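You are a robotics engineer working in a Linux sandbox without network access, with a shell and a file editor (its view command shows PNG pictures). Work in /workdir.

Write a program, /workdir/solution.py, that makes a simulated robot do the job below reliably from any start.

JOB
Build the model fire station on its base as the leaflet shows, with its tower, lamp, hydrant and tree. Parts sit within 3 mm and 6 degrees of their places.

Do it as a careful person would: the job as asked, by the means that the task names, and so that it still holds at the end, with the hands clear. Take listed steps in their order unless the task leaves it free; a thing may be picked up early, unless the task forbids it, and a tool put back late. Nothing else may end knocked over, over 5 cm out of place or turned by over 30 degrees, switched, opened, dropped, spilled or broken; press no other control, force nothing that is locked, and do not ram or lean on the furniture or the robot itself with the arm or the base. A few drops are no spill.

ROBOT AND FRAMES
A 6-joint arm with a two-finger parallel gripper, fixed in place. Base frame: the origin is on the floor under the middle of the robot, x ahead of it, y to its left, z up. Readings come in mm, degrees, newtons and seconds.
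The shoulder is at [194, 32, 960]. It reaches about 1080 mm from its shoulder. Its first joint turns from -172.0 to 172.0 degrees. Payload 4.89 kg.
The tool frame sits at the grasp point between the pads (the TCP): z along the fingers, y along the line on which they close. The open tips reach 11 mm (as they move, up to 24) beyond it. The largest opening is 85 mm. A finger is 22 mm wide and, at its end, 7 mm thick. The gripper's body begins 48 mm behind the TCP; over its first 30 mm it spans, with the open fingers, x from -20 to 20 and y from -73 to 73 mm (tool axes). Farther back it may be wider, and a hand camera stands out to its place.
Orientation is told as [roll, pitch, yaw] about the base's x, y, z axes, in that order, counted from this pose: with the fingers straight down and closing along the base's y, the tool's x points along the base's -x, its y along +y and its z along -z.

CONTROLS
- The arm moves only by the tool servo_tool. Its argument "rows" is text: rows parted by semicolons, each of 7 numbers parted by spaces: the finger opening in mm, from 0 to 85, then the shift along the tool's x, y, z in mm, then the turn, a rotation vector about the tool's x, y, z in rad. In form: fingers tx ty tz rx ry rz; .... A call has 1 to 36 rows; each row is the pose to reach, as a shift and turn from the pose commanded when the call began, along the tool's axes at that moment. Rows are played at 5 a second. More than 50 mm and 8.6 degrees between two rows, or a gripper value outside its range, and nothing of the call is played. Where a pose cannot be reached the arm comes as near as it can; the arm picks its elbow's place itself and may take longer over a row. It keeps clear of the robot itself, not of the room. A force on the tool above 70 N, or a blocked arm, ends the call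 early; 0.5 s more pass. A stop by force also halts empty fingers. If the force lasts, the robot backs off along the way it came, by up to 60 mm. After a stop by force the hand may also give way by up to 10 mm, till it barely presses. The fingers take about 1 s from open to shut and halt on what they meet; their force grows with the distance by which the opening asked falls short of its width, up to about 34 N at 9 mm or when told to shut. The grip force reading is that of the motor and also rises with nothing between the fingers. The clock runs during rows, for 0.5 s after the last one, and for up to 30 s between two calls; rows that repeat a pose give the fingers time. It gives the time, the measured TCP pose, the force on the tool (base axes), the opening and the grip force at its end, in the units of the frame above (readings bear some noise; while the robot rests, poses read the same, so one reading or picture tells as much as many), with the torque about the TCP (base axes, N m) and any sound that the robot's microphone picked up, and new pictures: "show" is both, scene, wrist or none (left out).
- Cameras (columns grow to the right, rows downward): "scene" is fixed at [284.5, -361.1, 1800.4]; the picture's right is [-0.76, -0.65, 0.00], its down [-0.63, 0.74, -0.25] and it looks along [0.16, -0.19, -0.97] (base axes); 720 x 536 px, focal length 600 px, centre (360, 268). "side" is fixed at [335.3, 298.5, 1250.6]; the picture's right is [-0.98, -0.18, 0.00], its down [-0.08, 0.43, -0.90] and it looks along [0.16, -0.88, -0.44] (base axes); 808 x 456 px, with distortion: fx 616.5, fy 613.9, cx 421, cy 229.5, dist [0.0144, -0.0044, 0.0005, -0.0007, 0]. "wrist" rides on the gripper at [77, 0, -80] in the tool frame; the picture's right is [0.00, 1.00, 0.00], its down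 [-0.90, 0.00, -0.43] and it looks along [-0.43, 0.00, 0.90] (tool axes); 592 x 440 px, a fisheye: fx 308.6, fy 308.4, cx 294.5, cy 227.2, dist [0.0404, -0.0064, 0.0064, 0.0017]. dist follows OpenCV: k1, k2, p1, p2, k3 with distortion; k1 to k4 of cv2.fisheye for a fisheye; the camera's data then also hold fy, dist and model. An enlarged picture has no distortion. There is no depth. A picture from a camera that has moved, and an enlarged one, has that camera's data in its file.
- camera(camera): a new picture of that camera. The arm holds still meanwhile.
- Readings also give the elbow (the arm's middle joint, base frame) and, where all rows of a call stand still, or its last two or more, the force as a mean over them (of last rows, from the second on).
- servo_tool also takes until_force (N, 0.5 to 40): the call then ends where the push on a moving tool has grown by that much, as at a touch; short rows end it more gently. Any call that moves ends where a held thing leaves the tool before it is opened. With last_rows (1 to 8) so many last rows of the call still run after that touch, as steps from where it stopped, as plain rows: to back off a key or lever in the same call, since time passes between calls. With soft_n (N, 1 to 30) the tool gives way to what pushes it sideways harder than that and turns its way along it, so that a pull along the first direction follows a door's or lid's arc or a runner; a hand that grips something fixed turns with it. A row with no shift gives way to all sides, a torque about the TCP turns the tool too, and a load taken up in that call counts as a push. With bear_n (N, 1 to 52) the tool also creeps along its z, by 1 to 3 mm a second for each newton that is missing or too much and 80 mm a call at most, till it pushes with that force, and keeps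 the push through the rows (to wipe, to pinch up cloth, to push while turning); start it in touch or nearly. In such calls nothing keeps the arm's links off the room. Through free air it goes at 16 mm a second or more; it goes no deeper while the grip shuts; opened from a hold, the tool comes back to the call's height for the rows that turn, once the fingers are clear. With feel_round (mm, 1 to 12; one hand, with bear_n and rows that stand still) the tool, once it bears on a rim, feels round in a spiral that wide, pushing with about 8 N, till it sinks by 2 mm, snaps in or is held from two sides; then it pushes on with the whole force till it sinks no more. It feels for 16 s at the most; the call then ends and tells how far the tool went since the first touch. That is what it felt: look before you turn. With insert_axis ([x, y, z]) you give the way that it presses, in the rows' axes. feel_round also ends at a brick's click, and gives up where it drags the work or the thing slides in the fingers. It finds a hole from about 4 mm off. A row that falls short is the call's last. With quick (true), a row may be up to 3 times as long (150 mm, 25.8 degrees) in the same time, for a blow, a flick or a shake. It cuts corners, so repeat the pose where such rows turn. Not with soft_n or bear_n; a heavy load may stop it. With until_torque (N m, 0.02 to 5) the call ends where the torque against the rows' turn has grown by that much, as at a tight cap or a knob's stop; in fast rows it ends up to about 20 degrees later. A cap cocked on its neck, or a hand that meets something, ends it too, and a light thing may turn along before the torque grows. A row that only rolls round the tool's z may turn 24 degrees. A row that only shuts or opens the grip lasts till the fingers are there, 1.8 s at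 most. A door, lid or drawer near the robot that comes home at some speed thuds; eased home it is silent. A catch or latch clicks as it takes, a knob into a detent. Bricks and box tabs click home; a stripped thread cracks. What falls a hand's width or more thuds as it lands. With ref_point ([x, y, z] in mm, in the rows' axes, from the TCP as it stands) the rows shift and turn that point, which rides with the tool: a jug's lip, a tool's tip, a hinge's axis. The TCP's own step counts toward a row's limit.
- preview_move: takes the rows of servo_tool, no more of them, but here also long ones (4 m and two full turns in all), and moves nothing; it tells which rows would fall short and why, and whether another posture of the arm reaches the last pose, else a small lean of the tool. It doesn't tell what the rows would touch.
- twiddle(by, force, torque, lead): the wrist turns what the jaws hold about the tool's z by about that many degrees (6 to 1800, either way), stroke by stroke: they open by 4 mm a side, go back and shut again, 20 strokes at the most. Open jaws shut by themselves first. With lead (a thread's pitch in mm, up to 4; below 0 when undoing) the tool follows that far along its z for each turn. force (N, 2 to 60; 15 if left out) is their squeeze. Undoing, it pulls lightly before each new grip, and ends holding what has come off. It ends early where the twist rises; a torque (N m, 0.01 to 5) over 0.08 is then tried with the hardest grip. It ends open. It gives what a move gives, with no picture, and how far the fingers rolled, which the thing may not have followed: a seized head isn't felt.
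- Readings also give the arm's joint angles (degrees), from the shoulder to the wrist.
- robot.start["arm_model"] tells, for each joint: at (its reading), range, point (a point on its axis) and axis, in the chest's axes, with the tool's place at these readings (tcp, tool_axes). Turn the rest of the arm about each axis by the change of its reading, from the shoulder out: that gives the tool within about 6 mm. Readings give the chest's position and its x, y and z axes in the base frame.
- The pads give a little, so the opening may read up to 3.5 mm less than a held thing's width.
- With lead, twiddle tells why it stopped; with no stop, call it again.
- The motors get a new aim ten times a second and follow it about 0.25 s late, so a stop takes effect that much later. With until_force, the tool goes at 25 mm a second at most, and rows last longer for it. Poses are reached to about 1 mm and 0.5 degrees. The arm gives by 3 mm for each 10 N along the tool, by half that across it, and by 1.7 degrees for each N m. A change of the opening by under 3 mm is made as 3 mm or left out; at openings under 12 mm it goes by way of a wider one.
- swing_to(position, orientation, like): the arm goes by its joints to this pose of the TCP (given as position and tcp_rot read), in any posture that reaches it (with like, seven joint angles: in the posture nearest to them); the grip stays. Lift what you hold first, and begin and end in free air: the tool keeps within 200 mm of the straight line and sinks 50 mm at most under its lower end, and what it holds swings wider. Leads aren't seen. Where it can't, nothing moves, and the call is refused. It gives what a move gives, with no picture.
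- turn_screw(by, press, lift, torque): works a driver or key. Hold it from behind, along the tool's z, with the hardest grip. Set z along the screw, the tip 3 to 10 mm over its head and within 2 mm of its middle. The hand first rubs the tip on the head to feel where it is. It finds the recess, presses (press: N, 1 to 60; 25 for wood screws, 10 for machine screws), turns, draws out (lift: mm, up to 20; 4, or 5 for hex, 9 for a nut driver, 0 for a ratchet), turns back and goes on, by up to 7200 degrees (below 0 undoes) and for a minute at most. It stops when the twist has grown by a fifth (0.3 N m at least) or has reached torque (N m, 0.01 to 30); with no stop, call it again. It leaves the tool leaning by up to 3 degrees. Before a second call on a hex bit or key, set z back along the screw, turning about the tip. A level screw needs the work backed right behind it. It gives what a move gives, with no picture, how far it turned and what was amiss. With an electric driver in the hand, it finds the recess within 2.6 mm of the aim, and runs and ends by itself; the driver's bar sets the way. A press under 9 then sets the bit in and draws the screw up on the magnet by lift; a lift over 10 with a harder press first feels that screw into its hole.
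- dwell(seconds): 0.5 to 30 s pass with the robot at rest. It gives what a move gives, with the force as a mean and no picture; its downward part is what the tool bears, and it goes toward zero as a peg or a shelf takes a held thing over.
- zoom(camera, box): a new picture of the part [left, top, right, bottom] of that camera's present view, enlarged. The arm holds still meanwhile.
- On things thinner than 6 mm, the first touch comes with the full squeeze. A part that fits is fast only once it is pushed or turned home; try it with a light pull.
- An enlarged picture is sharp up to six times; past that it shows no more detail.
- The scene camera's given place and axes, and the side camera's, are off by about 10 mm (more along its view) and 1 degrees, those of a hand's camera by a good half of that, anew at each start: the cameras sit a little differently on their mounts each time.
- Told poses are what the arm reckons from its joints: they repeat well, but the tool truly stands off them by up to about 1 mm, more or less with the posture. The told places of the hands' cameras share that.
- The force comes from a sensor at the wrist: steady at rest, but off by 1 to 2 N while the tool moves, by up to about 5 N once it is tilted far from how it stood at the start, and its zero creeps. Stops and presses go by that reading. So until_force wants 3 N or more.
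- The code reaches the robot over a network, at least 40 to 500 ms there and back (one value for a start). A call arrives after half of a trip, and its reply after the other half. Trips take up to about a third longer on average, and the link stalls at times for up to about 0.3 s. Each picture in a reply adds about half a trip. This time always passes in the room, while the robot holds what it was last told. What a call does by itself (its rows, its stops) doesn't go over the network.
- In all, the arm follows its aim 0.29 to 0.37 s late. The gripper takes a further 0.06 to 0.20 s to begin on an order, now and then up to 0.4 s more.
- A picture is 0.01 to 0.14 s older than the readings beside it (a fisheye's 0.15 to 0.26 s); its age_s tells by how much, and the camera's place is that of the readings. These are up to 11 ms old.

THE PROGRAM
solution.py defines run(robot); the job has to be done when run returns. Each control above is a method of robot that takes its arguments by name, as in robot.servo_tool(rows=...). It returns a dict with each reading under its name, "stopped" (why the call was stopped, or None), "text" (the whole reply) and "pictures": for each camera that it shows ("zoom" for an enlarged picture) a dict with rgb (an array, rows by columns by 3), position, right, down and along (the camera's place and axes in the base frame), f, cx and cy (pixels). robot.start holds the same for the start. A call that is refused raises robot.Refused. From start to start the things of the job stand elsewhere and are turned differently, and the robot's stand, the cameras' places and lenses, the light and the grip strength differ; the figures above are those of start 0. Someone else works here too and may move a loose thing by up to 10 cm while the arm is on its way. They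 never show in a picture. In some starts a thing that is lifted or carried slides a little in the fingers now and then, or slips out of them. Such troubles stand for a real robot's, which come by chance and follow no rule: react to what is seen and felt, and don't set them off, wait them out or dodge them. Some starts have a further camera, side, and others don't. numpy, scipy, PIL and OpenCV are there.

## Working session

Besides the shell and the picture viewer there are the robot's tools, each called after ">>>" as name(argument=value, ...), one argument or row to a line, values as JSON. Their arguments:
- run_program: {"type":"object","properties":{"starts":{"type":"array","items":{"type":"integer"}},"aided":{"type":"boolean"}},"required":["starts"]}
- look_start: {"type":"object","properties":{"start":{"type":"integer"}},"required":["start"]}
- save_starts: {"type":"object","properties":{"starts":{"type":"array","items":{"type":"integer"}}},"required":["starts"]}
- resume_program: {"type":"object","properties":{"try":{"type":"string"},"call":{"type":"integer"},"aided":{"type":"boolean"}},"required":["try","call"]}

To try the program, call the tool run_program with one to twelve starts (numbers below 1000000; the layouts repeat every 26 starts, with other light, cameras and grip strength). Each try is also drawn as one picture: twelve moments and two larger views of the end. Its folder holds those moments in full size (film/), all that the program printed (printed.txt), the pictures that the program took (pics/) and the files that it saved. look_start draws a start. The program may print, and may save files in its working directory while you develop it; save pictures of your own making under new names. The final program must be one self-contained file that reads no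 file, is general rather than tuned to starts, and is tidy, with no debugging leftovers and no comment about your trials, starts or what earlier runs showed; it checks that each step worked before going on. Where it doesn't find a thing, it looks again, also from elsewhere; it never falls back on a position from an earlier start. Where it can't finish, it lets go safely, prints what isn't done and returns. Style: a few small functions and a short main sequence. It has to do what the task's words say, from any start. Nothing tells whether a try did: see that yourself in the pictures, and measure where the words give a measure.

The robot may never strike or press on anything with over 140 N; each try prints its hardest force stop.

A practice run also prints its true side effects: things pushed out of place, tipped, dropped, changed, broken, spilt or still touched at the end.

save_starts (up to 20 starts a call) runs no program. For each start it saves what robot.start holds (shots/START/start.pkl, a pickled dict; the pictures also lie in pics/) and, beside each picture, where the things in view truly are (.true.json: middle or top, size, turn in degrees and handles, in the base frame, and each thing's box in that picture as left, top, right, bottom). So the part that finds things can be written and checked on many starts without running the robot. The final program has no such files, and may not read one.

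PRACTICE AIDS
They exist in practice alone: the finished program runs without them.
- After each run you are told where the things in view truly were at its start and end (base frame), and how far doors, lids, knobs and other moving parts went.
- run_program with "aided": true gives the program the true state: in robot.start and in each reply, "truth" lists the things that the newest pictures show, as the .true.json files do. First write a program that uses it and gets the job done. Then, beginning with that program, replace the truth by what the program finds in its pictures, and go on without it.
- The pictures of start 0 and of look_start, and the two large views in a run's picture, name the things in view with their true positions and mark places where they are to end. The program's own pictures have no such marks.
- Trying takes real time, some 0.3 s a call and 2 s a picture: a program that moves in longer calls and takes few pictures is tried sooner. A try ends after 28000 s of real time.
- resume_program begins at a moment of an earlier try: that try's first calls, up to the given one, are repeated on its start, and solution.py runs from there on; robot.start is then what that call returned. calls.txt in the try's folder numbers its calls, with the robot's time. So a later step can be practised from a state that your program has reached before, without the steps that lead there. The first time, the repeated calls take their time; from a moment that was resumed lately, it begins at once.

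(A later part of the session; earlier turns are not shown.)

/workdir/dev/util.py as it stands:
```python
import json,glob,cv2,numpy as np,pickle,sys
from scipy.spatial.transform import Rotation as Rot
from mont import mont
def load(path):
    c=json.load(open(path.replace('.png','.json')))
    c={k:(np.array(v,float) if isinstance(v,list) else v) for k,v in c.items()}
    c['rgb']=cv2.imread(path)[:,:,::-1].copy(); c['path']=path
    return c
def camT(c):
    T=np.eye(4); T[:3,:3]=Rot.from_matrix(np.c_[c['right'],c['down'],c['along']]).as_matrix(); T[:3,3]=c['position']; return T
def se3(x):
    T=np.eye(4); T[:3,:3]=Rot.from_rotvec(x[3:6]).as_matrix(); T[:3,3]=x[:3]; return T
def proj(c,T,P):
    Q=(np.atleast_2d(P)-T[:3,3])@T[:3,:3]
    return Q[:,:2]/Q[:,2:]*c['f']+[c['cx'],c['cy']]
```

```bash
cd /workdir && cat src/f_bench.py src/y_main.py
```

```text
# ---------------------------------------------------------------- the bench: what stands where

SIGHT = unit(np.array([-.3, 0, .95]))   # a line of sight of the hand's camera that is clear of the fingers
TABLE = 740                             # about the height of a work table; the board's is measured
HEADROOM = 125                          # above the board: higher than any loose part
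FAINT, LIKELY, CERTAIN = .1, .35, .66   # scores of a match


def over(thing, size, points, margin=0):
    return (abs(apply(inv(thing.pose), points)[..., :2]) < np.divide(size[:2], 2) + margin).all(-1)


class Bench:
    def __init__(self, robot):
        self.robot, self.arm = robot, Arm(robot)
        self.gain, self.correction, self.scale = 1, np.eye(4), 1
        self.board, self.base, self.leaflet = make_board(), make_base(), make_leaflet()
        self.walls, self.fixtures = make_walls(self.base), [self.leaflet]
        self.parts = [*self.walls, make_roof(self.base), *make_tower(self.base), *make_street(self.base)]

    def things(self, *but):
        return [t for t in (self.base, *self.parts, *self.fixtures) if t.pose is not None and t not in but]

    def put(self, thing, T):
        """Notes a thing's pose; what is built onto it goes along."""
        for part in self.parts:
            if part.built and part.on is thing:
                self.put(part, T @ inv(thing.pose) @ part.pose)
        thing.pose = T

    def ground(self, points, margin=0):
        """The height of the board or the table under the points."""
        return self.board.pose[2, 3] - BOARD[2] * ~over(self.board, BOARD, points, margin)

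    def floor(self, points):
        """The same, with the base's plate."""
        return np.where(over(self.base, PLATE, points), self.base.pose[2, 3] + SEAT, self.ground(points))

    def cloud(self, things):
        return cKDTree(np.vstack([apply(t.pose, np.vstack([t.shape.skin, t.shape.edges[0][::2]])) for t in things]))

    def gap(self, T, opening, cloud):
        """The room between a cloud of points and the hand and wrist."""
        shape, links = hand(opening), self.arm.links(T)
        near = cloud.data
        for axis in (2, 0, 1):
            along = near @ T[:3, axis] - T[:3, 3] @ T[:3, axis]
            near = near[(along > shape.low[axis] - 20) & (along < shape.high[axis] + 20)]
        near = apply(inv(T), near)
        return min(shape.distance(near).min(initial=20), cloud.query(links)[0].min() - 60,
                   (links[:, 2] - self.ground(links)).min() - 60)

    def headway(self, load=(), low=False):
        """A function for how far the tool must rise from a pose to be above all things, or if low, those under it."""
        def cells(points):
            return tuple(np.int32(points[:, :2].T // 10 + 200))

        def need(T):
            points = np.vstack([apply(T, body), self.arm.links(T) - 75 * UP])
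            return (tops[cells(points)] - points[:, 2]).max()

        body, level = np.vstack([hand(OPEN).edges[0], hand(0).edges[0], *load]), self.board.pose[2, 3]
        ceiling = max([level + HEADROOM] + [t.corners()[:, 2].max() + 25 for t in self.things(*self.fixtures)])
        tops, known = np.full((400, 400), level + 20 if low else ceiling), self.cloud(self.things()).data
        np.maximum.at(tops, cells(known), known[:, 2] + 20)
        tops = cv2.dilate(tops, np.ones((5, 5)))
        return need

    def travel(self, goal):
        self.arm.travel(goal, self.headway(), 40)

    def approach(self, goal, load=(), low=False):
        """Travels to above the goal, slowly with a load, then goes down feeling for anything in the way."""
        need = self.headway(load, low)
        self.arm.travel(self.arm.above(goal, need), need, 14 if load else 40)
        if need(goal) > 1 and not self.arm.slide(goal, until_force=8, show="wrist"):
            raise Trouble("something was in the way")

    def withdraw(self):
        """Sets down what is still held, and rises clear of everything."""
        arm = self.arm
        if arm.holding:
            arm.slide(moved(arm.aim, -250 * UP), 2, until_force=5)
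            arm.grip(arm.width + 10)
        arm.slide(arm.above(arm.aim, self.headway()), 30)
        arm.opening = OPEN

    def look(self, points, margin=15):
        """An enlarged picture from the hand's camera that holds the points."""
        lens, local = self.arm.lens, apply(inv(self.arm.tool @ self.arm.mount @ self.correction), points)
        angle = np.arctan2(norm(local[:, :2], axis=1), local[:, 2])[:, None]
        pixels = unit(local[:, :2]) * angle * (1 + lens["dist"][0] * angle ** 2) * lens["f"] + (lens["cx"], lens["cy"])
        full, margin = np.array(lens["rgb"].shape[1::-1]), margin * lens["f"] / norm(local, axis=1).min()
        low, high = np.clip(pixels.min(0) - margin, 0, full), np.clip(pixels.max(0) + margin, 0, full)
        size = int(np.clip(max(high - low), 100, full[1]))
        left, top = (int(v) for v in np.clip((low + high - size) / 2, 0, full - size))
        reply = self.robot.zoom(camera="wrist", box=[left, top, left + size, top + size])
        return View(reply["pictures"]["zoom"], self.arm, self.gain, self.correction, self.scale)

    def vantage(self, points, normals, distance, screens=(), taken=(), slant=25, spin=False):
        """A free pose of the tool from which the points show well, and from another side than in the views taken;
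        with spin, also with the camera the other way round."""
        arm, middle, choices = self.arm, points.mean(0), []
        swing = arm.joints(pose(middle) @ DOWN)[0]
        for yaw, pitch, roll, extra in itertools.product(range(-165, 180, 30), (-40, -20, 0, 20, 45),
                                                         (0, -30, 30), (0, 50)):
            T = pose((0, 0, 0), roll, pitch, swing + yaw) @ DOWN
            sight = apply(T, SIGHT)
            eye = middle - (distance + extra) * sight
            T = moved(T, eye - apply(T, arm.mount[:3, 3]))
            if arm.reaches(T) and apply(T, hand(OPEN).corners)[:, 2].min() > self.board.pose[2, 3] + HEADROOM:
                cost = (norm(arm.joints(T)[3:] - arm.joints(arm.aim)[3:]) / 150 + extra / 100
                        + abs(np.degrees(np.arccos(-sight[2])) - slant) / 25 - 4 * abs(normals @ sight).mean()
                        + sum(4 * np.exp(-norm(unit(middle - view.eye) - sight) ** 2 / .25)
                              + 1.5 * spin * view.pose[:3, 0] @ T[:3, 1] for view in taken))
                choices.append((cost, eye, T))
        best, cloud = (np.inf, None), self.cloud(self.things())
        for cost, eye, T in sorted(choices, key=first):
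            if cost < best[0] and self.gap(T, OPEN, cloud) > 15:
                hidden = np.mean(~in_sight(eye, points, [(t.shape, t.pose) for t in screens]))
                best = min(best, (cost + 5 * hidden, T), key=first)
        if best[1] is None:
            raise Trouble("there is no place to look from")
        return best[1]

    def inspect(self, thing, count, views=(), distance=220, margin=15, spin=False):
        """Adds close pictures of a thing from further sides to the views."""
        (points, normals, _), T, views = thing.shape.samples(100), thing.pose, list(views)
        for _ in range(count):
            self.travel(self.vantage(apply(T, points), normals @ T[:3, :3].T, distance, self.things(thing), views,
                                     spin=spin))
            views.append(self.look(thing.corners(), margin))
        return views

    def look_down(self, middle, slant=0):
        """A wide picture from high above a point, looking across the board by that slant."""
        patch = middle + np.array([(i, j, 0) for i in (-230, 230) for j in (-230, 230)])
        facing = (self.board.pose @ pose(roll=slant))[:3, 2] * (5 if slant else 1)
        self.travel(self.vantage(patch, facing, 370, slant=abs(slant)))
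        return self.look(patch, 0)

    def overview(self, slant=18):
        """Pictures of the whole board, from its two long sides in turn, so that no wall is only seen edge on."""
        return [self.look_down(apply(self.board.pose, (x, -15, 0)), slant * (-1) ** k)
                for k, x in enumerate(np.linspace(325, -325, 6))]

    def as_known(self, middle):
        """Whether every part's place is known, and a new picture shows the things round that point still there."""
        views = [self.look_down(np.r_[middle[:2], self.board.pose[2, 3]])]
        seen = [colour_match(t.shape, t.pose, views, self.things(t)) for t in self.things(*self.fixtures)]
        log("known", *("%s %.2f %.2f" % (t.name, *s) for t, s in zip(self.things(), seen) if s[0] < .4 < s[1]))  # DEV
        return len(seen) > len(self.parts) and all(match > .3 or shown < .5 for match, shown in seen)

    def possible(self, thing, T):
        """From 0 to 1: a thing rests on something, and is neither sunk into the ground nor inside another."""
        shape, skin, inside = thing.shape, apply(T, thing.shape.skin), 0
        if not thing.on or thing.on.pose is not None and norm((thing.on.pose @ thing.seat - T)[:3, 3]) < 8:
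            return 1
        heights = skin[:, 2] - self.ground(skin, -4)
        gap, sunk = heights.min(), np.mean((heights < -3) & over(self.board, BOARD, skin, 20))
        for other in self.things(thing, self.leaflet):
            points = apply(inv(T) @ other.pose, other.shape.skin - 2 * other.shape.normals)
            distances = shape.distance(points[norm(points - shape.middle, axis=1) < shape.radius + 10])
            gap, inside = distances.min(initial=gap), inside + np.sum(distances < -.7)
        return (gap < 10 and sunk < .03) / (1 + (inside / 40) ** 2)

    def score(self, thing, T, quality, views):
        """How likely the thing is at T: its edges and colours show, and not just those of a like thing behind it."""
        others, points = self.things(thing), apply(T, thing.shape.samples(100)[0])
        match, shown = colour_match(thing.shape, T, views, others)
        like = [t for t in self.things(thing, self.base, self.leaflet) if akin(t.shape.colour, thing.shape.colour)]
        fresh = (sum(view.shows(3 * points - 2 * view.eye, like).sum() for view in views)
                 / max(1, sum(view.shows(points, []).sum() for view in views)))
        return quality * match * min(1, .2 + 2 * shown) * min(1, .4 + 1.5 * fresh) * self.possible(thing, T)

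    def refine(self, thing, T, views, floor):
        """A score and the exact pose for a rough one; the thing rests level unless the pictures say otherwise."""
        def scored(start, doubt, reach):
            self.put(thing, start)
            T, quality = fit(thing.shape, start, views, self.things(thing), doubt, reach)
            return self.score(thing, T, quality, views), T

        tilt = 1 if thing is self.base else 8
        score, T = scored(T, spread(5, 5, 4, tilt, tilt, 10), 8)
        if FAINT < score < CERTAIN:
            score, T = max((score, T), scored(T, spread(5, 5, 5, tilt, tilt, 10), 12), key=first)
        return max((score - .06, T), scored(thing.levelled(T, floor), spread(5, 5, .2, 0, 0, 5), 6), key=first)

    def guesses(self, thing, views, floor, wrong, level):
        """Rough poses: where the thing was, where it belongs, then anywhere but at the wrong spots:
        level on the board, or else also leaning or beside the board."""
        def allowed(points):
            far = [norm((points - spot)[:, :2], axis=1) > thing.shape.radius for spot in wrong]
            return over(self.board, BOARD, points, 5 if level else 90) & np.all(far, axis=0)

        yield thing.pose
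        if thing.on and thing.on.pose is not None:
            yield thing.on.pose @ thing.seat
        others = self.things(thing) if thing.on else []
        for tilt, discount in [(0, 1)] if level else ((0, 1), (10, 1), (35, 1), (120, 1), (35, .7), (120, .7)):
            for rest in (thing.rests * 3)[:3]:
                yield search(thing.shape, views, others, floor, allowed, rest, tilt, discount)

    def find(self, thing, views, least=LIKELY, level=False):
        """Searches the views for a thing, upright or fallen. If it is there, notes its pose and gives its score."""
        best, wrong, floor = (least, thing.pose), [], self.ground if thing is self.base else self.floor
        for T in self.guesses(thing, views, floor, wrong, level or thing is self.base):
            if T is not None:
                score, T = self.refine(thing, T, views, floor)
                log("  guess", "%.2f" % score, fmt(T @ pose(thing.shape.middle)))  # DEV
                best = max(best, (score - .03 * (best[0] > least), T), key=first)
                if score > CERTAIN:
                    break
                if colour_match(thing.shape, T, views, self.things(thing))[0] < .4 and not thing.windows:
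                    wrong.append(apply(T, thing.shape.middle))
        self.put(thing, best[1])
        log("find", thing.name, len(views), "%.2f" % best[0], best[0] > least and (fmt(thing.pose), off(thing)))  # DEV
        return best[0] * (best[0] > least)

    def find_top(self, wall, views):
        """A wall's outline is the same both ways up; its windows tell which end is the top."""
        flipped = wall.pose @ pose(2 * wall.shape.middle, roll=180)
        here, there = (np.vstack([view.skin(wall.windows, T, self.things())[0] for view in views]).sum(0)
                       for T in (wall.pose, flipped))
        log("top", wall.name, "%.2f %.2f" % (here[0] / (here[1] + 1), there[0] / (there[1] + 1)))  # DEV
        if here[0] * there[1] > 1.15 * here[1] * there[0]:   # redder where the windows should be
            wall.pose = flipped

    def locate(self, thing):
        """Measures a thing from close by; where it has fallen or the match is weak, from more sides."""
        if thing.pose is None:
            raise Trouble(f"the {thing.name} was not found")
        views = self.inspect(thing, 2, margin=40 if thing.tries else 15)
        score = self.find(thing, views, FAINT)
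        if score < CERTAIN or lean(thing.pose) > 10:
            views = self.inspect(thing, 2, views, margin=25)
            keep(self, thing, views)  # DEV
            score = self.find(thing, views)
        if not score:
            thing.pose = thing.pose if thing.built else None
            raise Trouble(f"the {thing.name} is not where it was")
        if thing.windows:
            self.find_top(thing, views)

    def take_stock(self, views):
        """Checks that each part is where it was, and searches for the others; the surest are settled first."""
        keep(self, None, views)  # DEV
        for part in self.things(self.base, *self.fixtures):
            match, shown = colour_match(part.shape, part.pose, views, self.things(part))
            log("stock", part.name, "%.2f %.2f" % (match, shown))  # DEV
            if shown > .5 and match < (.2 if part.built else .5):
                part.pose = None
            part.built &= part.pose is not None and part.on.built
            if part.built and part not in self.walls:   # what sits on pegs may have ridden up
                T, _ = fit(part.shape, part.pose, views, self.things(part), spread(2, 2, 3, 3, 3, 3), 8)
                part.built = part.in_place(T)
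                if not part.built or ALARM and STATE.setdefault("alarm", STATE["n"]) == STATE["n"]: part.built = False; log("RODE UP", part.name)  # DEV
        by_size = sorted(self.parts, key=lambda part: -np.prod(part.shape.high + 10))
        for least, part in itertools.product((CERTAIN, .55, LIKELY, FAINT), by_size):
            if part.pose is None:
                self.find(part, views, least, level=least > LIKELY)

    def look_over(self, slant):
        views = self.overview(slant)
        self.find(self.base, views)
        self.locate(self.base)
        self.take_stock(views)


# ---------------------------------------------------------------- the first survey

def balance(images):
    """Gains that give the light table top its usual colour."""
    return np.array([165, 158, 142]) / np.percentile(np.vstack([i.reshape(-1, 3) for i in images]), 85, axis=0)


def rough_board(view):
    """The pose at which the picture is darker inside the board's rim than outside, all round; its y points away."""
    rim = np.array([(x / 6, y / 2, 0) for x in range(-6, 7) for y in range(-2, 3) if abs(x) == 6 or abs(y) == 2])

    def merit(tries):
        turns = Rotation.from_euler("z", -tries[:, 3:], degrees=True).as_matrix()
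        inner, outer = (view.sample(rim * np.add(BOARD, extra) / 2 @ turns + tries[:, None, :3]).sum(2) + 1
                        for extra in (-30, 30))
        return np.log(outer / inner).clip(-.3, .9).sum(1)

    rays = np.c_[RANDOM.uniform(-.7, .7, (30000, 2)) * view.centre / view.f, np.ones(30000)] @ view.pose[:3, :3].T
    spots = view.eye + rays * (TABLE - view.eye[2]) / rays[:, 2:]
    bests = np.array([anneal(merit, np.c_[spots, RANDOM.uniform(0, 180, 30000)], (50, 50, 0, 4), 25) for _ in range(3)])
    *xyz, yaw = bests[merit(bests).argmax()]
    return max((pose(xyz, yaw=yaw + turn) for turn in (0, 180)), key=lambda T: T[:2, 1] @ T[:2, 3])


def find_board(bench):
    """Finds the board roughly with the fixed camera, then gives pictures of it from the hand's."""
    board, scene, bench.gain = bench.board, bench.robot.camera(camera="scene")["pictures"]["scene"], 1
    board.pose = bench.leaflet.pose = rough_board(View(scene, bench.arm, 1))
    views = bench.overview()
    bench.gain = balance([view.image for view in views])
    for view in views:
        view.image *= bench.gain
    log("rough board", fmt(board.pose))  # DEV
    for reach in (140, 50):
        board.pose, quality = fit(board.shape, board.pose, views, [], spread(50, 50, 0, 0, 0, 5), reach)
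        log("board", fmt(board.pose), quality)  # DEV
    skins = [view.skin(board.shape, board.pose, []) for view in views]
    to_grey = 52 / np.median(np.vstack([rgb[colours == "dark"] for rgb, colours, _ in skins]), axis=0)
    for view in views:
        view.image *= to_grey
    bench.gain *= to_grey
    bench.leaflet.pose = board.pose
    log("gain", bench.gain)  # DEV
    return views


def calibrate(bench, views):
    """Measures the base from all round, and with it the lens and how the camera sits on the hand."""
    base, board = bench.base, bench.board
    guesses = [search(base.shape, views, [], bench.ground, lambda points: over(board, BOARD, points))
               for _ in range(3)]
    if guesses[0] is None:
        return False
    base.pose = max(guesses, key=lambda T: colour_match(base.shape, T, views, []))
    near = bench.inspect(base, 6, distance=270, spin=True)
    told, f = near[0].pose, near[0].f
    base.pose, quality = fit(base.shape, base.pose, near + views, [], spread(8, 8, 8, .05, .05, 4), 24,
                             camera_doubt=np.r_[spread(7, 7, 9, .7, .7, .7), .005])
    worst = min(fit(base.shape, base.pose, [view], [], spread(0, 0, 0, 0, 0, 0), 1)[1] for view in near)
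    log("calibrated", fmt(inv(told) @ near[0].pose), near[0].f / f, "base", fmt(base.pose), "%.2f %.2f" % (worst, quality))  # DEV
    if quality < .68 or worst < .55:
        return False
    bench.correction, bench.scale, board.pose[2, 3] = inv(told) @ near[0].pose, near[0].f / f, base.pose[2, 3]
    board.pose = bench.leaflet.pose = fit(board.shape, board.pose, views, [base], spread(9, 9, 0, 0, 0, 2), 24)[0]
    log("board", fmt(board.pose), off(board))  # DEV
    return True


def survey(bench):
    for _ in range(4):
        views = find_board(bench)
        if calibrate(bench, views):
            bench.take_stock(views)
            bench.fixtures += [make_holder(wall.pose) for wall in bench.walls if wall.pose is not None]
            return
    raise Trouble("the base was not found")


# ---------------------------------------------------------------- the job

def build(bench):
    """Works through the leaflet. After any trouble, and at the end, the whole board is looked over."""
    for turn in range(30):
        if give_up(bench, turn): break  # DEV
        try:
            if turn:
                bench.look_over((-25, 18, -18, 8)[turn % 4])
            missing = [part for part in bench.parts if not part.built]
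            if not missing:
                return
            for part in missing:
                put_in(bench, part)
        except Trouble as trouble:
            print("Looking again:", trouble)
            log("TROUBLE", trouble, last())  # DEV
            bench.withdraw()


def run(robot):
    robot = Spy(robot)  # DEV
    bench = Bench(robot)
    STATE["bench"] = bench  # DEV
    try:
        if not resumed(bench):  # DEV
         survey(bench)
        build(bench)
    except (Trouble, robot.Refused) as trouble:
        print("Stopped:", trouble)
        if bench.arm.holding:
            bench.withdraw()
    print("Not done:", ", ".join(part.name for part in bench.parts if not part.built) or "nothing")
```

```bash
cd /workdir && cat src/a_geom.py src/b_kit.py src/c_arm.py
```

```text
"""Builds the model fire station: each part is found by fitting its shape to pictures,
picked, measured again in the fingers, lined up over its place and eased home."""
import copy
import functools
import itertools
import operator

import cv2
import numpy as np
from scipy.spatial import ConvexHull, cKDTree
from scipy.spatial.transform import Rotation


class Trouble(Exception):
    """A step did not work out."""


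# ---------------------------------------------------------------- poses (4 x 4, mm, degrees)

def pose(xyz=(0, 0, 0), roll=0, pitch=0, yaw=0):
    T = np.eye(4)
    T[:3, :3] = Rotation.from_euler("xyz", [roll, pitch, yaw], degrees=True).as_matrix()
    T[:3, 3] = xyz
    return T


def twist(x):
    """The pose for a shift and a rotation vector."""
    T = np.eye(4)
    T[:3, :3], T[:3, 3] = cv2.Rodrigues(np.array(x[3:6], float))[0], x[:3]
    return T


def untwist(T):
    return np.r_[T[:3, 3], Rotation.from_matrix(T[:3, :3]).as_rotvec()]


def apply(T, points):
    return np.asarray(points) @ T[:3, :3].T + T[:3, 3]


def moved(T, shift):
    T = T.copy()
    T[:3, 3] += shift
    return T


def unit(v):
    return v / (np.linalg.norm(v, axis=-1, keepdims=True) + 1e-12)


def wrap(angle, period=360):
    return (angle + period / 2) % period - period / 2


def heading(T):
    return np.degrees(np.arctan2(T[1, 0], T[0, 0]))


def lean(T):
    return np.degrees(np.arccos(np.clip(T[2, 2], -1, 1)))


inv, norm, first = np.linalg.inv, np.linalg.norm, operator.itemgetter(0)
UP = np.array([0., 0., 1.])
RANDOM = np.random.default_rng(0)


# ---------------------------------------------------------------- shapes

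def block(colour, size, heights, at=(0, 0), taper=1):
    """A box (or a tapering one) as a list of one convex solid."""
    return [(colour, np.array([[at[0] + i * k * size[0] / 2, at[1] + j * k * size[1] / 2, z]
                               for z, k in zip(heights, (1, taper)) for i in (-1, 1) for j in (-1, 1)]))]


def turned(colour, *profiles, at=(0, 0)):
    """One convex solid of revolution for each profile (radius, height, radius, height, ...)."""
    angles = np.arange(20) * np.pi / 10
    return [(colour, np.array([[at[0] + r * np.cos(a), at[1] + r * np.sin(a), z]
                               for r, z in np.reshape(profile, (-1, 2)) for a in angles]))
            for profile in profiles]


class Shape:
    """A union of convex solids, with points along its edges and over its skin."""

    def __init__(self, solids, spacing=1.5, per_edge=1):
        hulls = [ConvexHull(corners) for _, corners in solids]
        planes = [np.unique(h.equations.round(6), axis=0) for h in hulls]
        self.solids, self.planes = solids, np.vstack(planes)
        self.starts = np.cumsum([0] + [len(p) for p in planes[:-1]])
        self.owner = np.repeat(np.arange(len(hulls)), [len(p) for p in planes])
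        self.colours = np.array([colour for colour, _ in solids])
        self.corners = np.vstack([corners for _, corners in solids])
        self.low, self.high = self.corners.min(0), self.corners.max(0)
        self.middle = (self.low + self.high) / 2
        self.radius = norm(self.corners - self.middle, axis=1).max()
        self.edges = np.stack([row for h in hulls for row in self.edge_points(h, spacing, per_edge)], axis=1)
        skins = [self.skin_points(h, 2 * spacing) for h in hulls]
        skin, colours = np.vstack(skins), np.repeat(self.colours, [len(s) for s in skins])
        outside = self.distance(skin[:, :3] + .05 * skin[:, 3:]) > 0
        self.skin, self.normals, self.skin_colours = skin[outside, :3], skin[outside, 3:], colours[outside]
        self.colour = max(set(colours) - {"dull"}, key=list(self.skin_colours).count, default="dull")

    @staticmethod
    def edge_points(hull, spacing, least):
        """Rows of (point, direction, normal of one face, normal of the other)."""
        normals = hull.equations[:, :3]
        for face, side in np.argwhere(hull.neighbors > np.arange(len(normals))[:, None]):
            other = hull.neighbors[face, side]
            a, b = hull.points[np.delete(hull.simplices[face], side)]
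            if normals[face] @ normals[other] < .9999 and norm(b - a) > .22:
                count = max(least, round(norm(b - a) / spacing))
                for k in range(count):
                    yield a + (b - a) * (k + .5) / count, unit(b - a), normals[face], normals[other]

    @staticmethod
    def skin_points(hull, spacing):
        """Rows of (point, normal), spread evenly over the faces."""
        a, b, c = hull.points[hull.simplices].transpose(1, 0, 2)
        area = np.cumsum(norm(np.cross(b - a, c - a), axis=1)) / 2 / spacing ** 2
        k = np.arange(area[-1])
        face, u, v = np.searchsorted(area, k), np.sqrt(k * .7549 % 1)[:, None], (k * .5698 % 1)[:, None]
        return np.c_[a[face] * (1 - u) + u * (b[face] * v + c[face] * (1 - v)), hull.equations[face, :3]]

    def samples(self, count):
        """Some points of the skin, with their normals and colours."""
        some = np.random.default_rng(0).permutation(len(self.skin))[:count]
        return self.skin[some], self.normals[some], self.skin_colours[some]

    def distance(self, points):
        """About how far each point is from the shape; below 0 inside."""
        points = np.vstack([points.T, np.ones(len(points))])
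        return np.min([(planes @ points).max(0) for planes in np.split(self.planes, self.starts[1:])], axis=0)

    def cast(self, eye, rays):
        """How far each ray from the eye runs before it meets the shape, and the plane it meets."""
        slope = rays @ self.planes[:, :3].T + 1e-12
        reach = -(self.planes[:, :3] @ eye + self.planes[:, 3]) / slope
        enter = np.maximum.reduceat(np.where(slope < 0, reach, 0), self.starts, axis=1)
        leave = np.minimum.reduceat(np.where(slope > 0, reach, 1e6), self.starts, axis=1)
        depth = np.where((0 < enter) & (enter < leave), enter, 1e6)
        met = (reach == depth.min(1)[:, None]) & (self.owner == depth.argmin(1)[:, None])
        return depth.min(1), met.argmax(1)

    def outline(self, eye):
        """The edge points that show from the eye, their directions, and the colours left and right."""
        point, along, one, two = self.edges
        facing = [((eye - point) * n).sum(1) > 0 for n in (one, two)]
        keep = (facing[0] != facing[1]) | (facing[0] & ((one * two).sum(1) < .8))
        point, along = point[keep], along[keep]
        aside = .12 * unit(np.cross(point - eye, along))
        (d1, p1), (d2, p2) = (self.cast(eye, unit(point + s * aside - eye)) for s in (-1, 1))
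        c1, c2 = (np.where(d < 1e5, self.colours[self.owner[p]], "") for d, p in ((d1, p1), (d2, p2)))
        differs = (c1 != c2) | (abs(d1 - d2) > 3) | ((self.planes[p1, :3] * self.planes[p2, :3]).sum(1) < .8)
        keep = differs & (abs(np.minimum(d1, d2) - norm(point - eye, axis=1)) < 2.5)
        keep &= ~np.isin(np.where(d1 < d2, c1, c2), ("dull", "table"))
        return point[keep], along[keep], *(np.where(c == "dull", "", c)[keep] for c in (c1, c2))


# ---------------------------------------------------------------- the kit

DECK, SEAT, POST = 19.4, 20, 84                        # the base's plate, where parts rest on it, the posts above it
LEFT, RIGHT, FRONT, BACK = -105.1, 35.1, -15, 62.2   # lines of the posts on the base
TOWER, TREE, HYDRANT, LAMP = (92.05, 42), (96, -44), (44, -62), (-112, -60)   # the pegs
MIDDLE, BAYS = (LEFT + RIGHT) / 2, ((3 * LEFT + RIGHT) / 4, (LEFT + 3 * RIGHT) / 4)
BOARD, PLATE = (880, 340, 8), (256, 164)
ROUND = 15                                             # the period that stands for "any turn"
ON_END, ON_SIDE, UPSIDE_DOWN = pose(pitch=90), pose(roll=90), pose(roll=180)


class Thing:
    """period: the turn after which it looks the same. falls: how it can lie when it is not upright.
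    It belongs at the pose seat on the thing on, and goes depth mm onto its peg or into its slots."""

    def __init__(self, name, shape, period=360, grips=(), falls=(), on=None, seat=None, depth=0, windows=None):
        self.name, self.shape, self.period, self.grips, self.rests = name, shape, period, grips, [pose(), *falls]
        self.turns = np.array([pose(yaw=yaw) for yaw in range(0, 360, period)])
        self.on, self.seat, self.depth, self.windows = on, seat, depth, windows
        self.pose, self.built, self.tries = None, on is None, 0

    def corners(self):
        return apply(self.pose, self.shape.corners)

    def in_place(self, T):
        """Whether at this pose it is well within the tolerances of its place."""
        offset = inv(self.on.pose @ self.seat) @ T
        return (norm(apply(offset, self.shape.middle) - self.shape.middle) < 2.2 and lean(offset) < 4
                and (self.period == ROUND or abs(wrap(heading(offset), self.period)) < 4))

    def alike(self, poses):
        """The poses, and all others at which it looks the same."""
        return np.reshape([T @ self.turns for T in poses], (-1, 4, 4))

    def laid(self, rest, spot, yaw):
        """The pose at which it rests that way with its middle above the spot."""
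        T = pose(yaw=yaw) @ rest @ pose(-self.shape.middle)
        return moved(T, spot - UP * apply(T, self.shape.corners)[:, 2].min())

    def levelled(self, T, floor):
        """The pose nearest T at which it stands or lies level on the floor."""
        rest = min(self.alike(self.rests), key=lambda R: round(lean(T @ inv(R))))
        middle = apply(T, self.shape.middle)
        return self.laid(rest, np.r_[middle[:2], floor(middle)], heading(T @ inv(rest)))


def grip(point, width, bite, **turn):
    """A way to hold a part: the pads close on the point, along y unless turned, their tips bite mm past it."""
    return pose(point, **turn), width, bite


def make_board():
    solids = block("dark", np.subtract(BOARD[:2], 3), (-.3, 0)) + block("dull", BOARD[:2], (-BOARD[2], -.3))
    return Thing("board", Shape(solids + block("table", np.add(BOARD[:2], 70), (-9, -BOARD[2])), 4), 180)


def make_leaflet():
    """The room that the leaflet on its stand takes up behind the board, in the board's axes."""
    corners = [(x, y, z) for x in (-310, 310) for y, z in ((186, -8), (352, 262), (395, -8))]
    return Thing("leaflet", Shape([("printed", np.array(corners))], 6))


def make_holder(T):
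    holder = Thing("holder", Shape([block("tan", (36, 6), (0, 11), (0, y))[0] for y in (6.5, -6.5)]))
    holder.pose = T
    return holder


def post(x, y, height, slots):
    solids = block("cream", (13.1, 13.1), (DECK, DECK + height), (x, y))
    for (dx, dy), side in itertools.product(slots, (-5, 5)):
        solids += block("cream", (4.9, 3.1) if dx else (3.1, 4.9), (DECK, DECK + height),
                        (x + 9 * dx + side * dy, y + 9 * dy + side * dx))
    return solids


def make_base():
    solids = block("dull", PLATE, (0, DECK - .3)) + block("paving", (250.4, 158.4), (DECK - .3, DECK))
    solids += block("lawn", (56.1, 64.1), (DECK - .2, DECK + .1), (94.1, -44.1))
    for x in BAYS:
        solids += block("road", (52, 55.1), (DECK - .2, DECK + .1), (x, -50.5))
        solids += block("yellow", (1.9, 46.2), (DECK, DECK + .2), (x, -51))
    for (x, dx), (y, dy) in itertools.product(((LEFT, 1), (RIGHT, -1)), ((FRONT, 1), (BACK, -1))):
        solids += post(x, y, POST, [(dx, 0), (0, dy)])
    solids += post(MIDDLE, FRONT, 52, [(1, 0), (-1, 0)]) + block("cream", (13.6, 13.6), (DECK, DECK + 9.1), TOWER)
    for at, z, radius, shank, tip, height in (
            ((LEFT, FRONT), DECK + POST, 2.8, 2.9, 1.3, 5.8), ((RIGHT, BACK), DECK + POST, 2.8, 2.9, 1.3, 5.8),
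            (TREE, DECK, 4.05, 5.6, 2.5, 8), (HYDRANT, DECK, 2.1, 3.5, 1, 6), (LAMP, DECK, 3.1, 5, 1.5, 8.2)):
        solids += turned("cream", (radius, z, radius, z + shank, tip, z + height), at=at)
    return Thing("base", Shape(solids, 2))


def make_wall(base, name, at, yaw, colour, length, height, bite, window_columns, window_height):
    """Walls are held by their faces; the grips across their edges are for one that lies flat."""
    along = 0, length / 2 - 24, 24 - length / 2
    grips = [grip((x, 0, z), 6, bite) for z in (height - bite, bite) for x in along]
    if length < 80:
        grips += [grip((0, 3, k * height), length, 4.5, yaw=turn) for k in (.25, .5, .75) for turn in (90, -90)]
    grips += [grip((x, 3, height / 2 - .15), height, 4.5, roll=turn) for x in along for turn in (90, -90)]
    windows = [block(colour, (7, .1), (window_height - 3, window_height + 3), at)[0]
               for at in itertools.product(window_columns, (-3, 3))]
    return Thing(name, Shape(block(colour, (length, 5.9), (0, height - .3)), per_edge=16), 180, grips,
                 [ON_END, ON_SIDE, UPSIDE_DOWN], base, pose(at + SEAT * UP, yaw=yaw), POST - at[2], Shape(windows, .7))


def make_walls(base):
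    side = (FRONT + BACK) / 2
    short, door = ("brick", 63, 84, 16, (-4, 4), 33), ("red", 56, 52, 13, (-16, -5.5, 5.5, 16), 42)
    return [make_wall(base, "long wall", (MIDDLE, BACK, 0), 0, "brick", 126, 84, 16, (-38, 0, 38), 33),
            make_wall(base, "left wall", (LEFT, side, 0), 90, *short),
            make_wall(base, "right wall", (RIGHT, side, 0), 90, *short),
            make_wall(base, "left door", (BAYS[0], FRONT, 0), 0, *door),
            make_wall(base, "right door", (BAYS[1], FRONT, 0), 0, *door),
            make_wall(base, "name wall", (MIDDLE, FRONT, 52), 0, "brick", 126, 32, 9, (-28, 0, 28), 6)]


def make_roof(base):
    solids = block("slate", (162, 98.6), (0, 8.2)) + block("slate", (67, 25.5), (8.2, 23.5))
    solids += block("slate", (69.5, 27.3), (23.5, 25))
    for side in (-1, 1):
        solids += block("cream", (163.15, 3.45), (4.6, 8.3), (0, side * 48.3))
        solids += block("cream", (3.45, 100.05), (4.6, 8.3), (side * 79.85, 0))
    return Thing("roof", Shape(solids, 2), 180, [grip((0, 0, 18), 28, 8), grip((0, 0, 18), 69.8, 8, yaw=90)],
                 [UPSIDE_DOWN], base, pose((MIDDLE, (FRONT + BACK) / 2, SEAT + POST)), 6)


def make_tower(base):
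    solids = block("cream", (38, 38), (0, 7.6)) + block("brick", (38, 38), (7.6, 98.4))
    solids += block("cream", (38, 38), (98.4, 103.6)) + block("cream", (11.5, 11.5), (103.6, 110.2))
    tower = Thing("tower", Shape(solids), 90, [grip((0, 0, 85), 38, 13)], [ON_SIDE], base, pose((*TOWER, SEAT)), 9.2)
    solids = block("white", (34, 34), (0, 8.05)) + block("white", (34, 34), (25.5, 30.1))
    solids += block("cream", (11.4, 11.4), (30.1, 36.8))
    for at in itertools.product((-13.75, 13.75), repeat=2):
        solids += block("white", (5.4, 5.4), (8.05, 25.5), at)
    belfry = Thing("belfry", Shape(solids, 1), 90, [grip((0, 0, 17), 34, 14)], [ON_SIDE, UPSIDE_DOWN],
                   tower, pose((0, 0, 104.2)), 7)
    solids = block("teal", (39.9, 39.9), (0, 9)) + block("teal", (37.9, 37.9), (9, 34.9), taper=.04)
    solids += turned("dull", (.8, 34.9, 1.9, 36.3, .4, 40.4))
    spire = Thing("spire", Shape(solids, 1), 90, [grip((x, 0, 6), 40, 4.7) for x in (0, 9, -9)], [pose(roll=122)],
                  belfry, pose((0, 0, 30.5)), 7)
    return [tower, belfry, spire]


def make_street(base):
    tree = turned("brown", (11.2, 0, 11.2, 2.5), (6.5, 2.5, 6.5, 11, 3.5, 16), (3.5, 16, 3.5, 24))
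    tree += turned("green", (8, 23, 15, 28, 18.2, 38, 17, 50, 12.8, 60, 8.1, 66, 4.05, 69.5))
    hydrant = turned("yellow", (6.6, 0, 6.6, 1.3), (5.1, 1.3, 5.1, 10.7), (6.3, 10.7, 6.3, 11.8),
                     (4.6, 11.8, 3.1, 15.2), (1.15, 15.2, 1.15, 17))
    lamp = turned("blue", (8.6, 0, 8.6, 2.4), (5.65, 2.4, 5.65, 10.9, 2.3, 14.1), (2.3, 14.1, 1.8, 49.9),
                  (7.05, 63, 7.05, 63.8, .5, 68.8)) + turned("cream", (2.3, 49.9, 6.05, 52.4, 6.05, 63))
    return [Thing(name, shape, ROUND, [hold], [pose(roll=roll)], base, pose((*peg, SEAT)), depth)
            for name, shape, hold, roll, peg, depth in (
                ("tree", Shape(tree, 1), grip((0, 0, 40), 34.3, 18), 79, TREE, 8),
                ("hydrant", Shape(hydrant, .7), grip((0, 0, 10), 12, 8), 91, HYDRANT, 6),
                ("lamp", Shape(lamp, .8), grip((0, 0, 58), 13, 16), 91, LAMP, 8.2))]


# ---------------------------------------------------------------- the arm

DOWN = pose(pitch=180)   # the tool with its fingers straight down
OPEN, STRETCH = 85, 808  # the widest opening; the most that is asked of the arm from shoulder to wrist


def tips(opening):
    """How far the finger tips reach past the tool's point."""
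    return np.sqrt(57.15 ** 2 - (opening / 2 - 5.5) ** 2) - 33.15


@functools.lru_cache(None)
def hand(opening):
    """The gripper and its camera, in the tool's axes."""
    tip, span = tips(opening), 130 + opening / 4
    solids = block("dull", (40, span), (-95, -54)) + block("dull", (80, 80), (-150, -68))
    solids += block("dull", (25, 40), (-110, -60), (-47.5, 0)) + block("dull", (65, 32), (-115, -68), (72.5, 0))
    for side, (wide, thick, gap, heights) in itertools.product((-1, 1), (
            (22, 7.5, opening, (tip - 8, tip)), (22, 14, opening, (tip - 38, tip - 8)),
            (39, 36, opening, (tip - 55, tip - 36)), (40, span / 2 - 4, 8, (-55, tip - 52)))):
        solids += block("dull", (wide, thick), heights, (0, side * (gap + thick) / 2))
    return Shape(solids, 20, 9)


def camera_pose(picture):
    T = pose(picture["position"])
    T[:3, :3] = Rotation.from_matrix(np.c_[picture["right"], picture["down"], picture["along"]]).as_matrix()
    return T


class Arm:
    """Keeps the pose last asked for (aim) and the pose last read (tool)."""

    def __init__(self, robot):
        self.robot, self.lens, self.mounts = robot, robot.start["pictures"]["wrist"], []
        self.shoulder = np.add(robot.start["chest position"], robot.start["arm_model"]["point"][0])
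        self.read(robot.start)
        self.aim, self.opening = self.tool, OPEN

    def read(self, reply):
        """The camera's place is told more finely than the tool's, so it is preferred."""
        self.tool, self.width = pose(reply["position"], *reply["tcp_rot"]) @ DOWN, reply["grip_width"]
        self.squeeze = reply["grasp_force"]
        self.holding = self.squeeze > 6 and self.width > 2
        self.force = np.array(reply["ft_force"])  # DEV
        if "wrist" in reply.get("pictures", {}):
            camera = camera_pose(reply["pictures"]["wrist"])
            self.mounts.append(untwist(inv(self.tool) @ camera))
            self.mount = twist(np.median(self.mounts[:12], axis=0))
            self.tool = camera @ inv(self.mount)

    def joints(self, T):
        """Swing, how far out and up the wrist is from the shoulder, and the wrist's three angles."""
        x, y, _ = apply(T, (0, 0, -242)) - self.shoulder
        swing = np.degrees(np.arctan2(y, x) - np.arcsin(min(1, 134 / np.hypot(x, y))))
        local = inv(pose(self.shoulder, yaw=swing)) @ T @ DOWN
        pitch, roll, spin = Rotation.from_matrix(local[:3, :3]).as_euler("YXZ")
        out, _, up = apply(local, (0, 0, 242))
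        return np.r_[swing, out - 100 * np.cos(pitch), up + 100 * np.sin(pitch), np.degrees([pitch, roll, spin])]

    def frames(self, q):
        """The two wrist frames and the tool for such joints."""
        inner = pose(self.shoulder, yaw=q[0]) @ pose((q[1], 134, q[2]), pitch=q[3])
        outer = inner @ pose((100, 0, 0), roll=q[4])
        return inner, outer, outer @ pose((0, 0, -242), yaw=q[5]) @ DOWN

    def reaches(self, T):
        swing, out, up, pitch, roll, spin = self.joints(T)
        return (-100 < swing < 60 and out > 130 and 190 < np.hypot(out, up) < STRETCH
                and -70 < pitch < 48 and abs(roll) < 55 and abs(spin) < 170)

    def links(self, T):
        """Middles of balls, 60 mm in radius, that cover the wrist and the end of the forearm."""
        inner, outer, _ = self.frames(self.joints(T))
        return np.vstack([apply(inner, [(-20, 0, 0), (40, 0, 0), (0, -60, 0), (0, -110, 0), (0, -150, 0)]),
                          apply(outer, [(0, 0, 20), (0, 0, -40), (0, 0, -90)])])

    def raised(self, q, need):
        """The joints that lift the tool by need(tool), drawn in where the arm is too short for that."""
        up = q[2] + max(0, need(self.frames(q)[2]))
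        return np.r_[q[0], min(q[1], np.sqrt((STRETCH + 3) ** 2 - up ** 2)), up, q[3:]]

    def above(self, T, need):
        return self.frames(self.raised(self.joints(T), need))[2]

    def play(self, poses, **options):
        """Runs through the poses. False if the arm was stopped or fell short."""
        for k in range(0, len(poses), 36):
            batch = poses[k:k + 36]
            rows = [" ".join(f"{v:.5f}" for v in (self.opening, *untwist(inv(self.aim) @ T))) for T in batch]
            reply = self.robot.servo_tool(rows=";".join(rows), **options)
            self.read(reply)
            if reply["stopped"] or "out of reach" in reply["text"] or norm((self.tool - batch[-1])[:3, 3]) > 8:
                self.aim = self.tool
                return False
            drift = untwist(inv(batch[-1]) @ self.tool) * ("until_force" not in options)
            self.aim = batch[-1] @ twist(drift / 4)
        return True

    def grip(self, opening, **options):
        self.opening = min(opening, OPEN)
        self.play([self.aim] * 3, **options)

    def clasp(self, width):
        """Closes on a part of that width. Some are brittle, so all but the walls get the lightest firm grip."""
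        self.grip(width + 4)
        for opening in [width - 2.4, width - 5.5, width - 8.6] if width > 9 else [0]:
            self.grip(opening, show="wrist")
            if self.squeeze > 9:
                break
        return self.holding and abs(self.width - width) < 3.5

    def slide(self, goal, step=20, **options):
        """A straight move, step mm a row."""
        way = untwist(inv(self.aim) @ goal)
        count = int(max(norm(way[:3]) / step, norm(way[3:]) / .1)) + 1
        return self.play([self.aim @ twist(way * min(1, k / count)) for k in range(1, count + 2)], **options)

    def travel(self, goal, need, step):
        """Up as far as needed, across and down to the goal, step mm a row."""
        start, end, rows = self.joints(self.aim), self.joints(goal), [self.aim]
        way = np.array([start, *(self.raised(q, need) for q in np.linspace(start, end, 60)), end])
        way[:, 2] = np.minimum(np.maximum.accumulate(way[:, 2]), np.maximum.accumulate(way[::-1, 2])[::-1])
        for k, (a, b) in enumerate(zip(way, way[1:])):
            for _, _, T in map(self.frames, np.linspace(a, b, 2 + int(abs(b - a) @ (5, .3, .3, 2, 2, 1)))):
                change = untwist(inv(rows[-1]) @ T)
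                if norm(change[:3]) > step or norm(change[3:]) > .04 + step / 500:
                    rows.append(T)
            if k in (0, len(way) - 3):
                rows += [T, T]
        if not self.play(rows[1:] + [goal] * 2, show="wrist"):
            raise Trouble("the arm was stopped on its way, or lost what it held")

    def settle(self, goal, error, tries=10):
        """The arm lands a little off each time; lands anew until error(tool) is below 1."""
        self.slide(goal, show="wrist")
        for attempt in range(tries):
            if error(self.tool) < 1 + attempt / tries:
                return
            away = apply(pose(yaw=self.joints(goal)[0]), (1, 1, 1))
            aside = moved(goal, 3 * away) @ twist(np.r_[0, 0, 0, .02 * away @ goal[:3, :3]])
            self.play([aside, aside, goal, goal], show="wrist")
```

```bash
cd /workdir/dev && cat t23.py t15.py core.py && cat ../mk.sh && ls ../runs | tail -12
```

```text
from core import *
for f in sys.argv[2:]:
    b,by,views,d=kept('../runs/'+f); p=by[sys.argv[1]]; cloud=b.cloud(b.things(p)); goals=p.alike([p.on.pose@p.seat])
    print(f,'shoulder',b.arm.shoulder.round(),'seat',fmt(goals[0]))
    R=sorted(((*easiest(b,cloud,goals,g,[g.loose],99)[:2],g) for g in grasps(p)),key=first)
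    print(len(R),[(round(c,1),round(g.cost,1),fmt(g.hold),round(heading(T))) for c,T,g in R if c<99][:8])
    R=sorted(((*easiest(b,cloud,p.alike([p.pose]),g,g.openings,99)[:2],g) for g in grasps(p)),key=first)
    print([(round(c,1),round(g.cost,1),fmt(g.hold)) for c,T,g in R if c<99][:3])
# what advance would do at kept moments
from core import *
for f in sys.argv[1:]:
    b,by,views,d=kept('../runs/'+f); p=by[d['thing']]; t0=time.time()
    ok=b.find(p,views); 
    if p.windows: b.find_top(p,views)
    print(f,p.name,ok,fmt(p.pose)); t0=time.time()
    for name,fn in (('direct',lambda:plan(b,p,[p.on.pose@p.seat])),('stop',lambda:plan_stop(b,p)),('clear',lambda:plan_clearing(b,p)),('push',lambda:plan_push(b,p))):
        c=fn()
        if c: print('   ',name,'%.0fs'%(time.time()-t0),LOG[-1][1:] if name!='push' else (fmt(c[0]),c[1].round())); break
    else: print('    nothing %.0fs'%(time.time()-t0))
    t0=time.time(); c=plan_push(b,p); print('    push would be',c and (fmt(c[0]),c[1].round()),'%.0fs'%(time.time()-t0))
import glob,os,sys,time
os.environ['OMP_NUM_THREADS']='1'
exec(compile(''.join(open(f).read() for f in sorted(glob.glob('/workdir/src/[a-x]_*.py'))),'sol','exec'))
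from util import load,mont,pickle
from types import SimpleNamespace as NS
def mkview(c,X=(np.eye(4),1),gain=1.,width=85):
    M=twist(np.r_[76.8,0,-79.2,0,0,0]); M[:3,:3]=Rotation.from_matrix(np.c_[[0,1,0],[-.9026,0,-.4305],[-.4305,0,.9026]]).as_matrix()
    v=View(c,NS(width=width,tool=camera_pose(c)@inv(M)),gain,*X); v.rgb=c['rgb']; return v
def draw(v,items,others=(),scale=1):
    im=cv2.resize(np.uint8(np.clip(getattr(v,'rgb',v.image),0,255)),None,fx=scale,fy=scale,interpolation=cv2.INTER_CUBIC)
    for sh,T in items:
        P=apply(T,sh.outline(apply(inv(T),v.eye))[0]); P=P[v.shows(P,others)]
        for p in v.pixels(P): cv2.circle(im,tuple(np.round(((p+.5)*scale-.5)*16).astype(int)),12,(0,255,0),-1,cv2.LINE_AA,4)
    return im
def fmt(T): return '(%.2f %.2f %.2f | %.2f %.2f %.2f)'%(*T[:3,3],*Rotation.from_matrix(T[:3,:3]).as_euler('xyz',degrees=True))
def kit():
    base=make_base(); parts=make_walls(base)+[make_roof(base)]+make_tower(base)+make_street(base)
    board=make_board()
    return board,base,parts
def zooms(run): return sorted(glob.glob(f'/workdir/runs/{run}/pics/*zoom.png'),key=lambda f:int(os.path.basename(f).split('_')[0]))
RUNS=['015_start%d'%s for s in (0,16,17,21,22,92,123,20)]
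import json
exec(open('/workdir/dev/hooks.py').read().split('def fmt')[0])
def truth(run,first=True):
    out={}
    for l in open(f'/workdir/runs/{run}/replies.txt'):
        for t in json.loads(l).get('truth') or []: out[t['name'],tuple(t['centre'])]=t
    return list(out.values())
def err(p,T,tr):
    c=apply(T,p.shape.middle-(3*UP if p.name=='spire' else 0)); t=min([t for t in tr if t['name']==NAMES[p.name]],key=lambda t:norm(t['centre']-c))
    return '%-10s d=%-18s yaw %5.1f tilt %4.1f/%-2d'%(p.name,(c-t['centre']).round(1),wrap(heading(T)-t['yaw'],p.period)*(p.period>15),lean(T),t['tilt']),norm(c-t['centre'])
ALARM=False; LOG=[]; VERBOSE=[False]
def log(*a):
    LOG.append(a)
    if VERBOSE[0]: print(*a)
def off(p): return ''
def shot(*a): pass
def keep(*a): pass
import re
def run_view(run,call,width=85):
    """The view of a zoom call of a run, with that run's calibration."""
    calls=[int(l.split()[0]) for l in open(f'/workdir/runs/{run}/calls.txt') if 'zoom' in l]
    l=[l for l in open(f'/workdir/runs/{run}/log.txt') if 'calibrated' in l][-1]
    v=[float(x) for x in re.findall(r'-?\d+\.\d+',l.split('calibrated')[1])]
    Z=zooms(run)
    if run not in GAIN:
        ims=[load(z)['rgb'] for z in Z[:4]]; g=balance(ims); px=np.vstack([i.reshape(-1,3) for i in ims])*g
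        dark=px[(px.max(1)<90)&(px.max(1)>30)&(np.ptp(px,axis=1)<14)]; GAIN[run]=g*52/np.median(dark,axis=0)
        for l in open(f'/workdir/runs/{run}/log.txt'):
            if ' gain ' in l: GAIN[run]=np.array([float(x) for x in re.findall(r'\d+\.\d*',l.split('gain')[1])])
    return mkview(load(Z[calls.index(call)]),(pose(v[:3],*v[3:6]),v[6]),GAIN[run],width)
GAIN={}
START=pickle.load(open('/workdir/shots/1/start.pkl','rb'))
BENCH=[]
def kept(path):
    """A bench and the views as they were at that moment of a run."""
    d=pickle.load(open(path,'rb'))
    if not BENCH: BENCH.append(Bench(NS(start=START)))
    b=BENCH[0]; b.board.pose=d['board']; b.fixtures=[b.fixtures[0]]+[make_holder(T) for T in d['holders']]; b.fixtures[0].pose=d['board']
    b.arm.shoulder=d.get('shoulder',b.arm.shoulder)
    by={t.name:t for t in [b.base]+b.parts}
    for n,(T,built) in d['poses'].items(): by[n].pose,by[n].built=T,built
    views=[]
    for V in d['views']:
        v=View.__new__(View); v.pose,v.f,v.centre,v.hand=V['pose'],V['f'],V['centre'],(hand(85),V['tool']); v.image=np.float32(cv2.imdecode(V['png'],1)); views.append(v)
    return b,by,views,d
#!/bin/bash
cd /workdir
if [ "$1" = final ]; then cat src/[a-z]_*.py | grep -v '# DEV$' | sed 's/^         survey(bench)/        survey(bench)/' > solution.py; else cat src/[a-z]_*.py dev/hooks.py dev/conf.py > solution.py; fi
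python3 -m py_compile solution.py && wc -l solution.py
044_start320
044_start321
045_start322
045_start323
045_start324
045_start326
045_start327
045_start328
045_start330
045_start331
045_start332
045_start333
```

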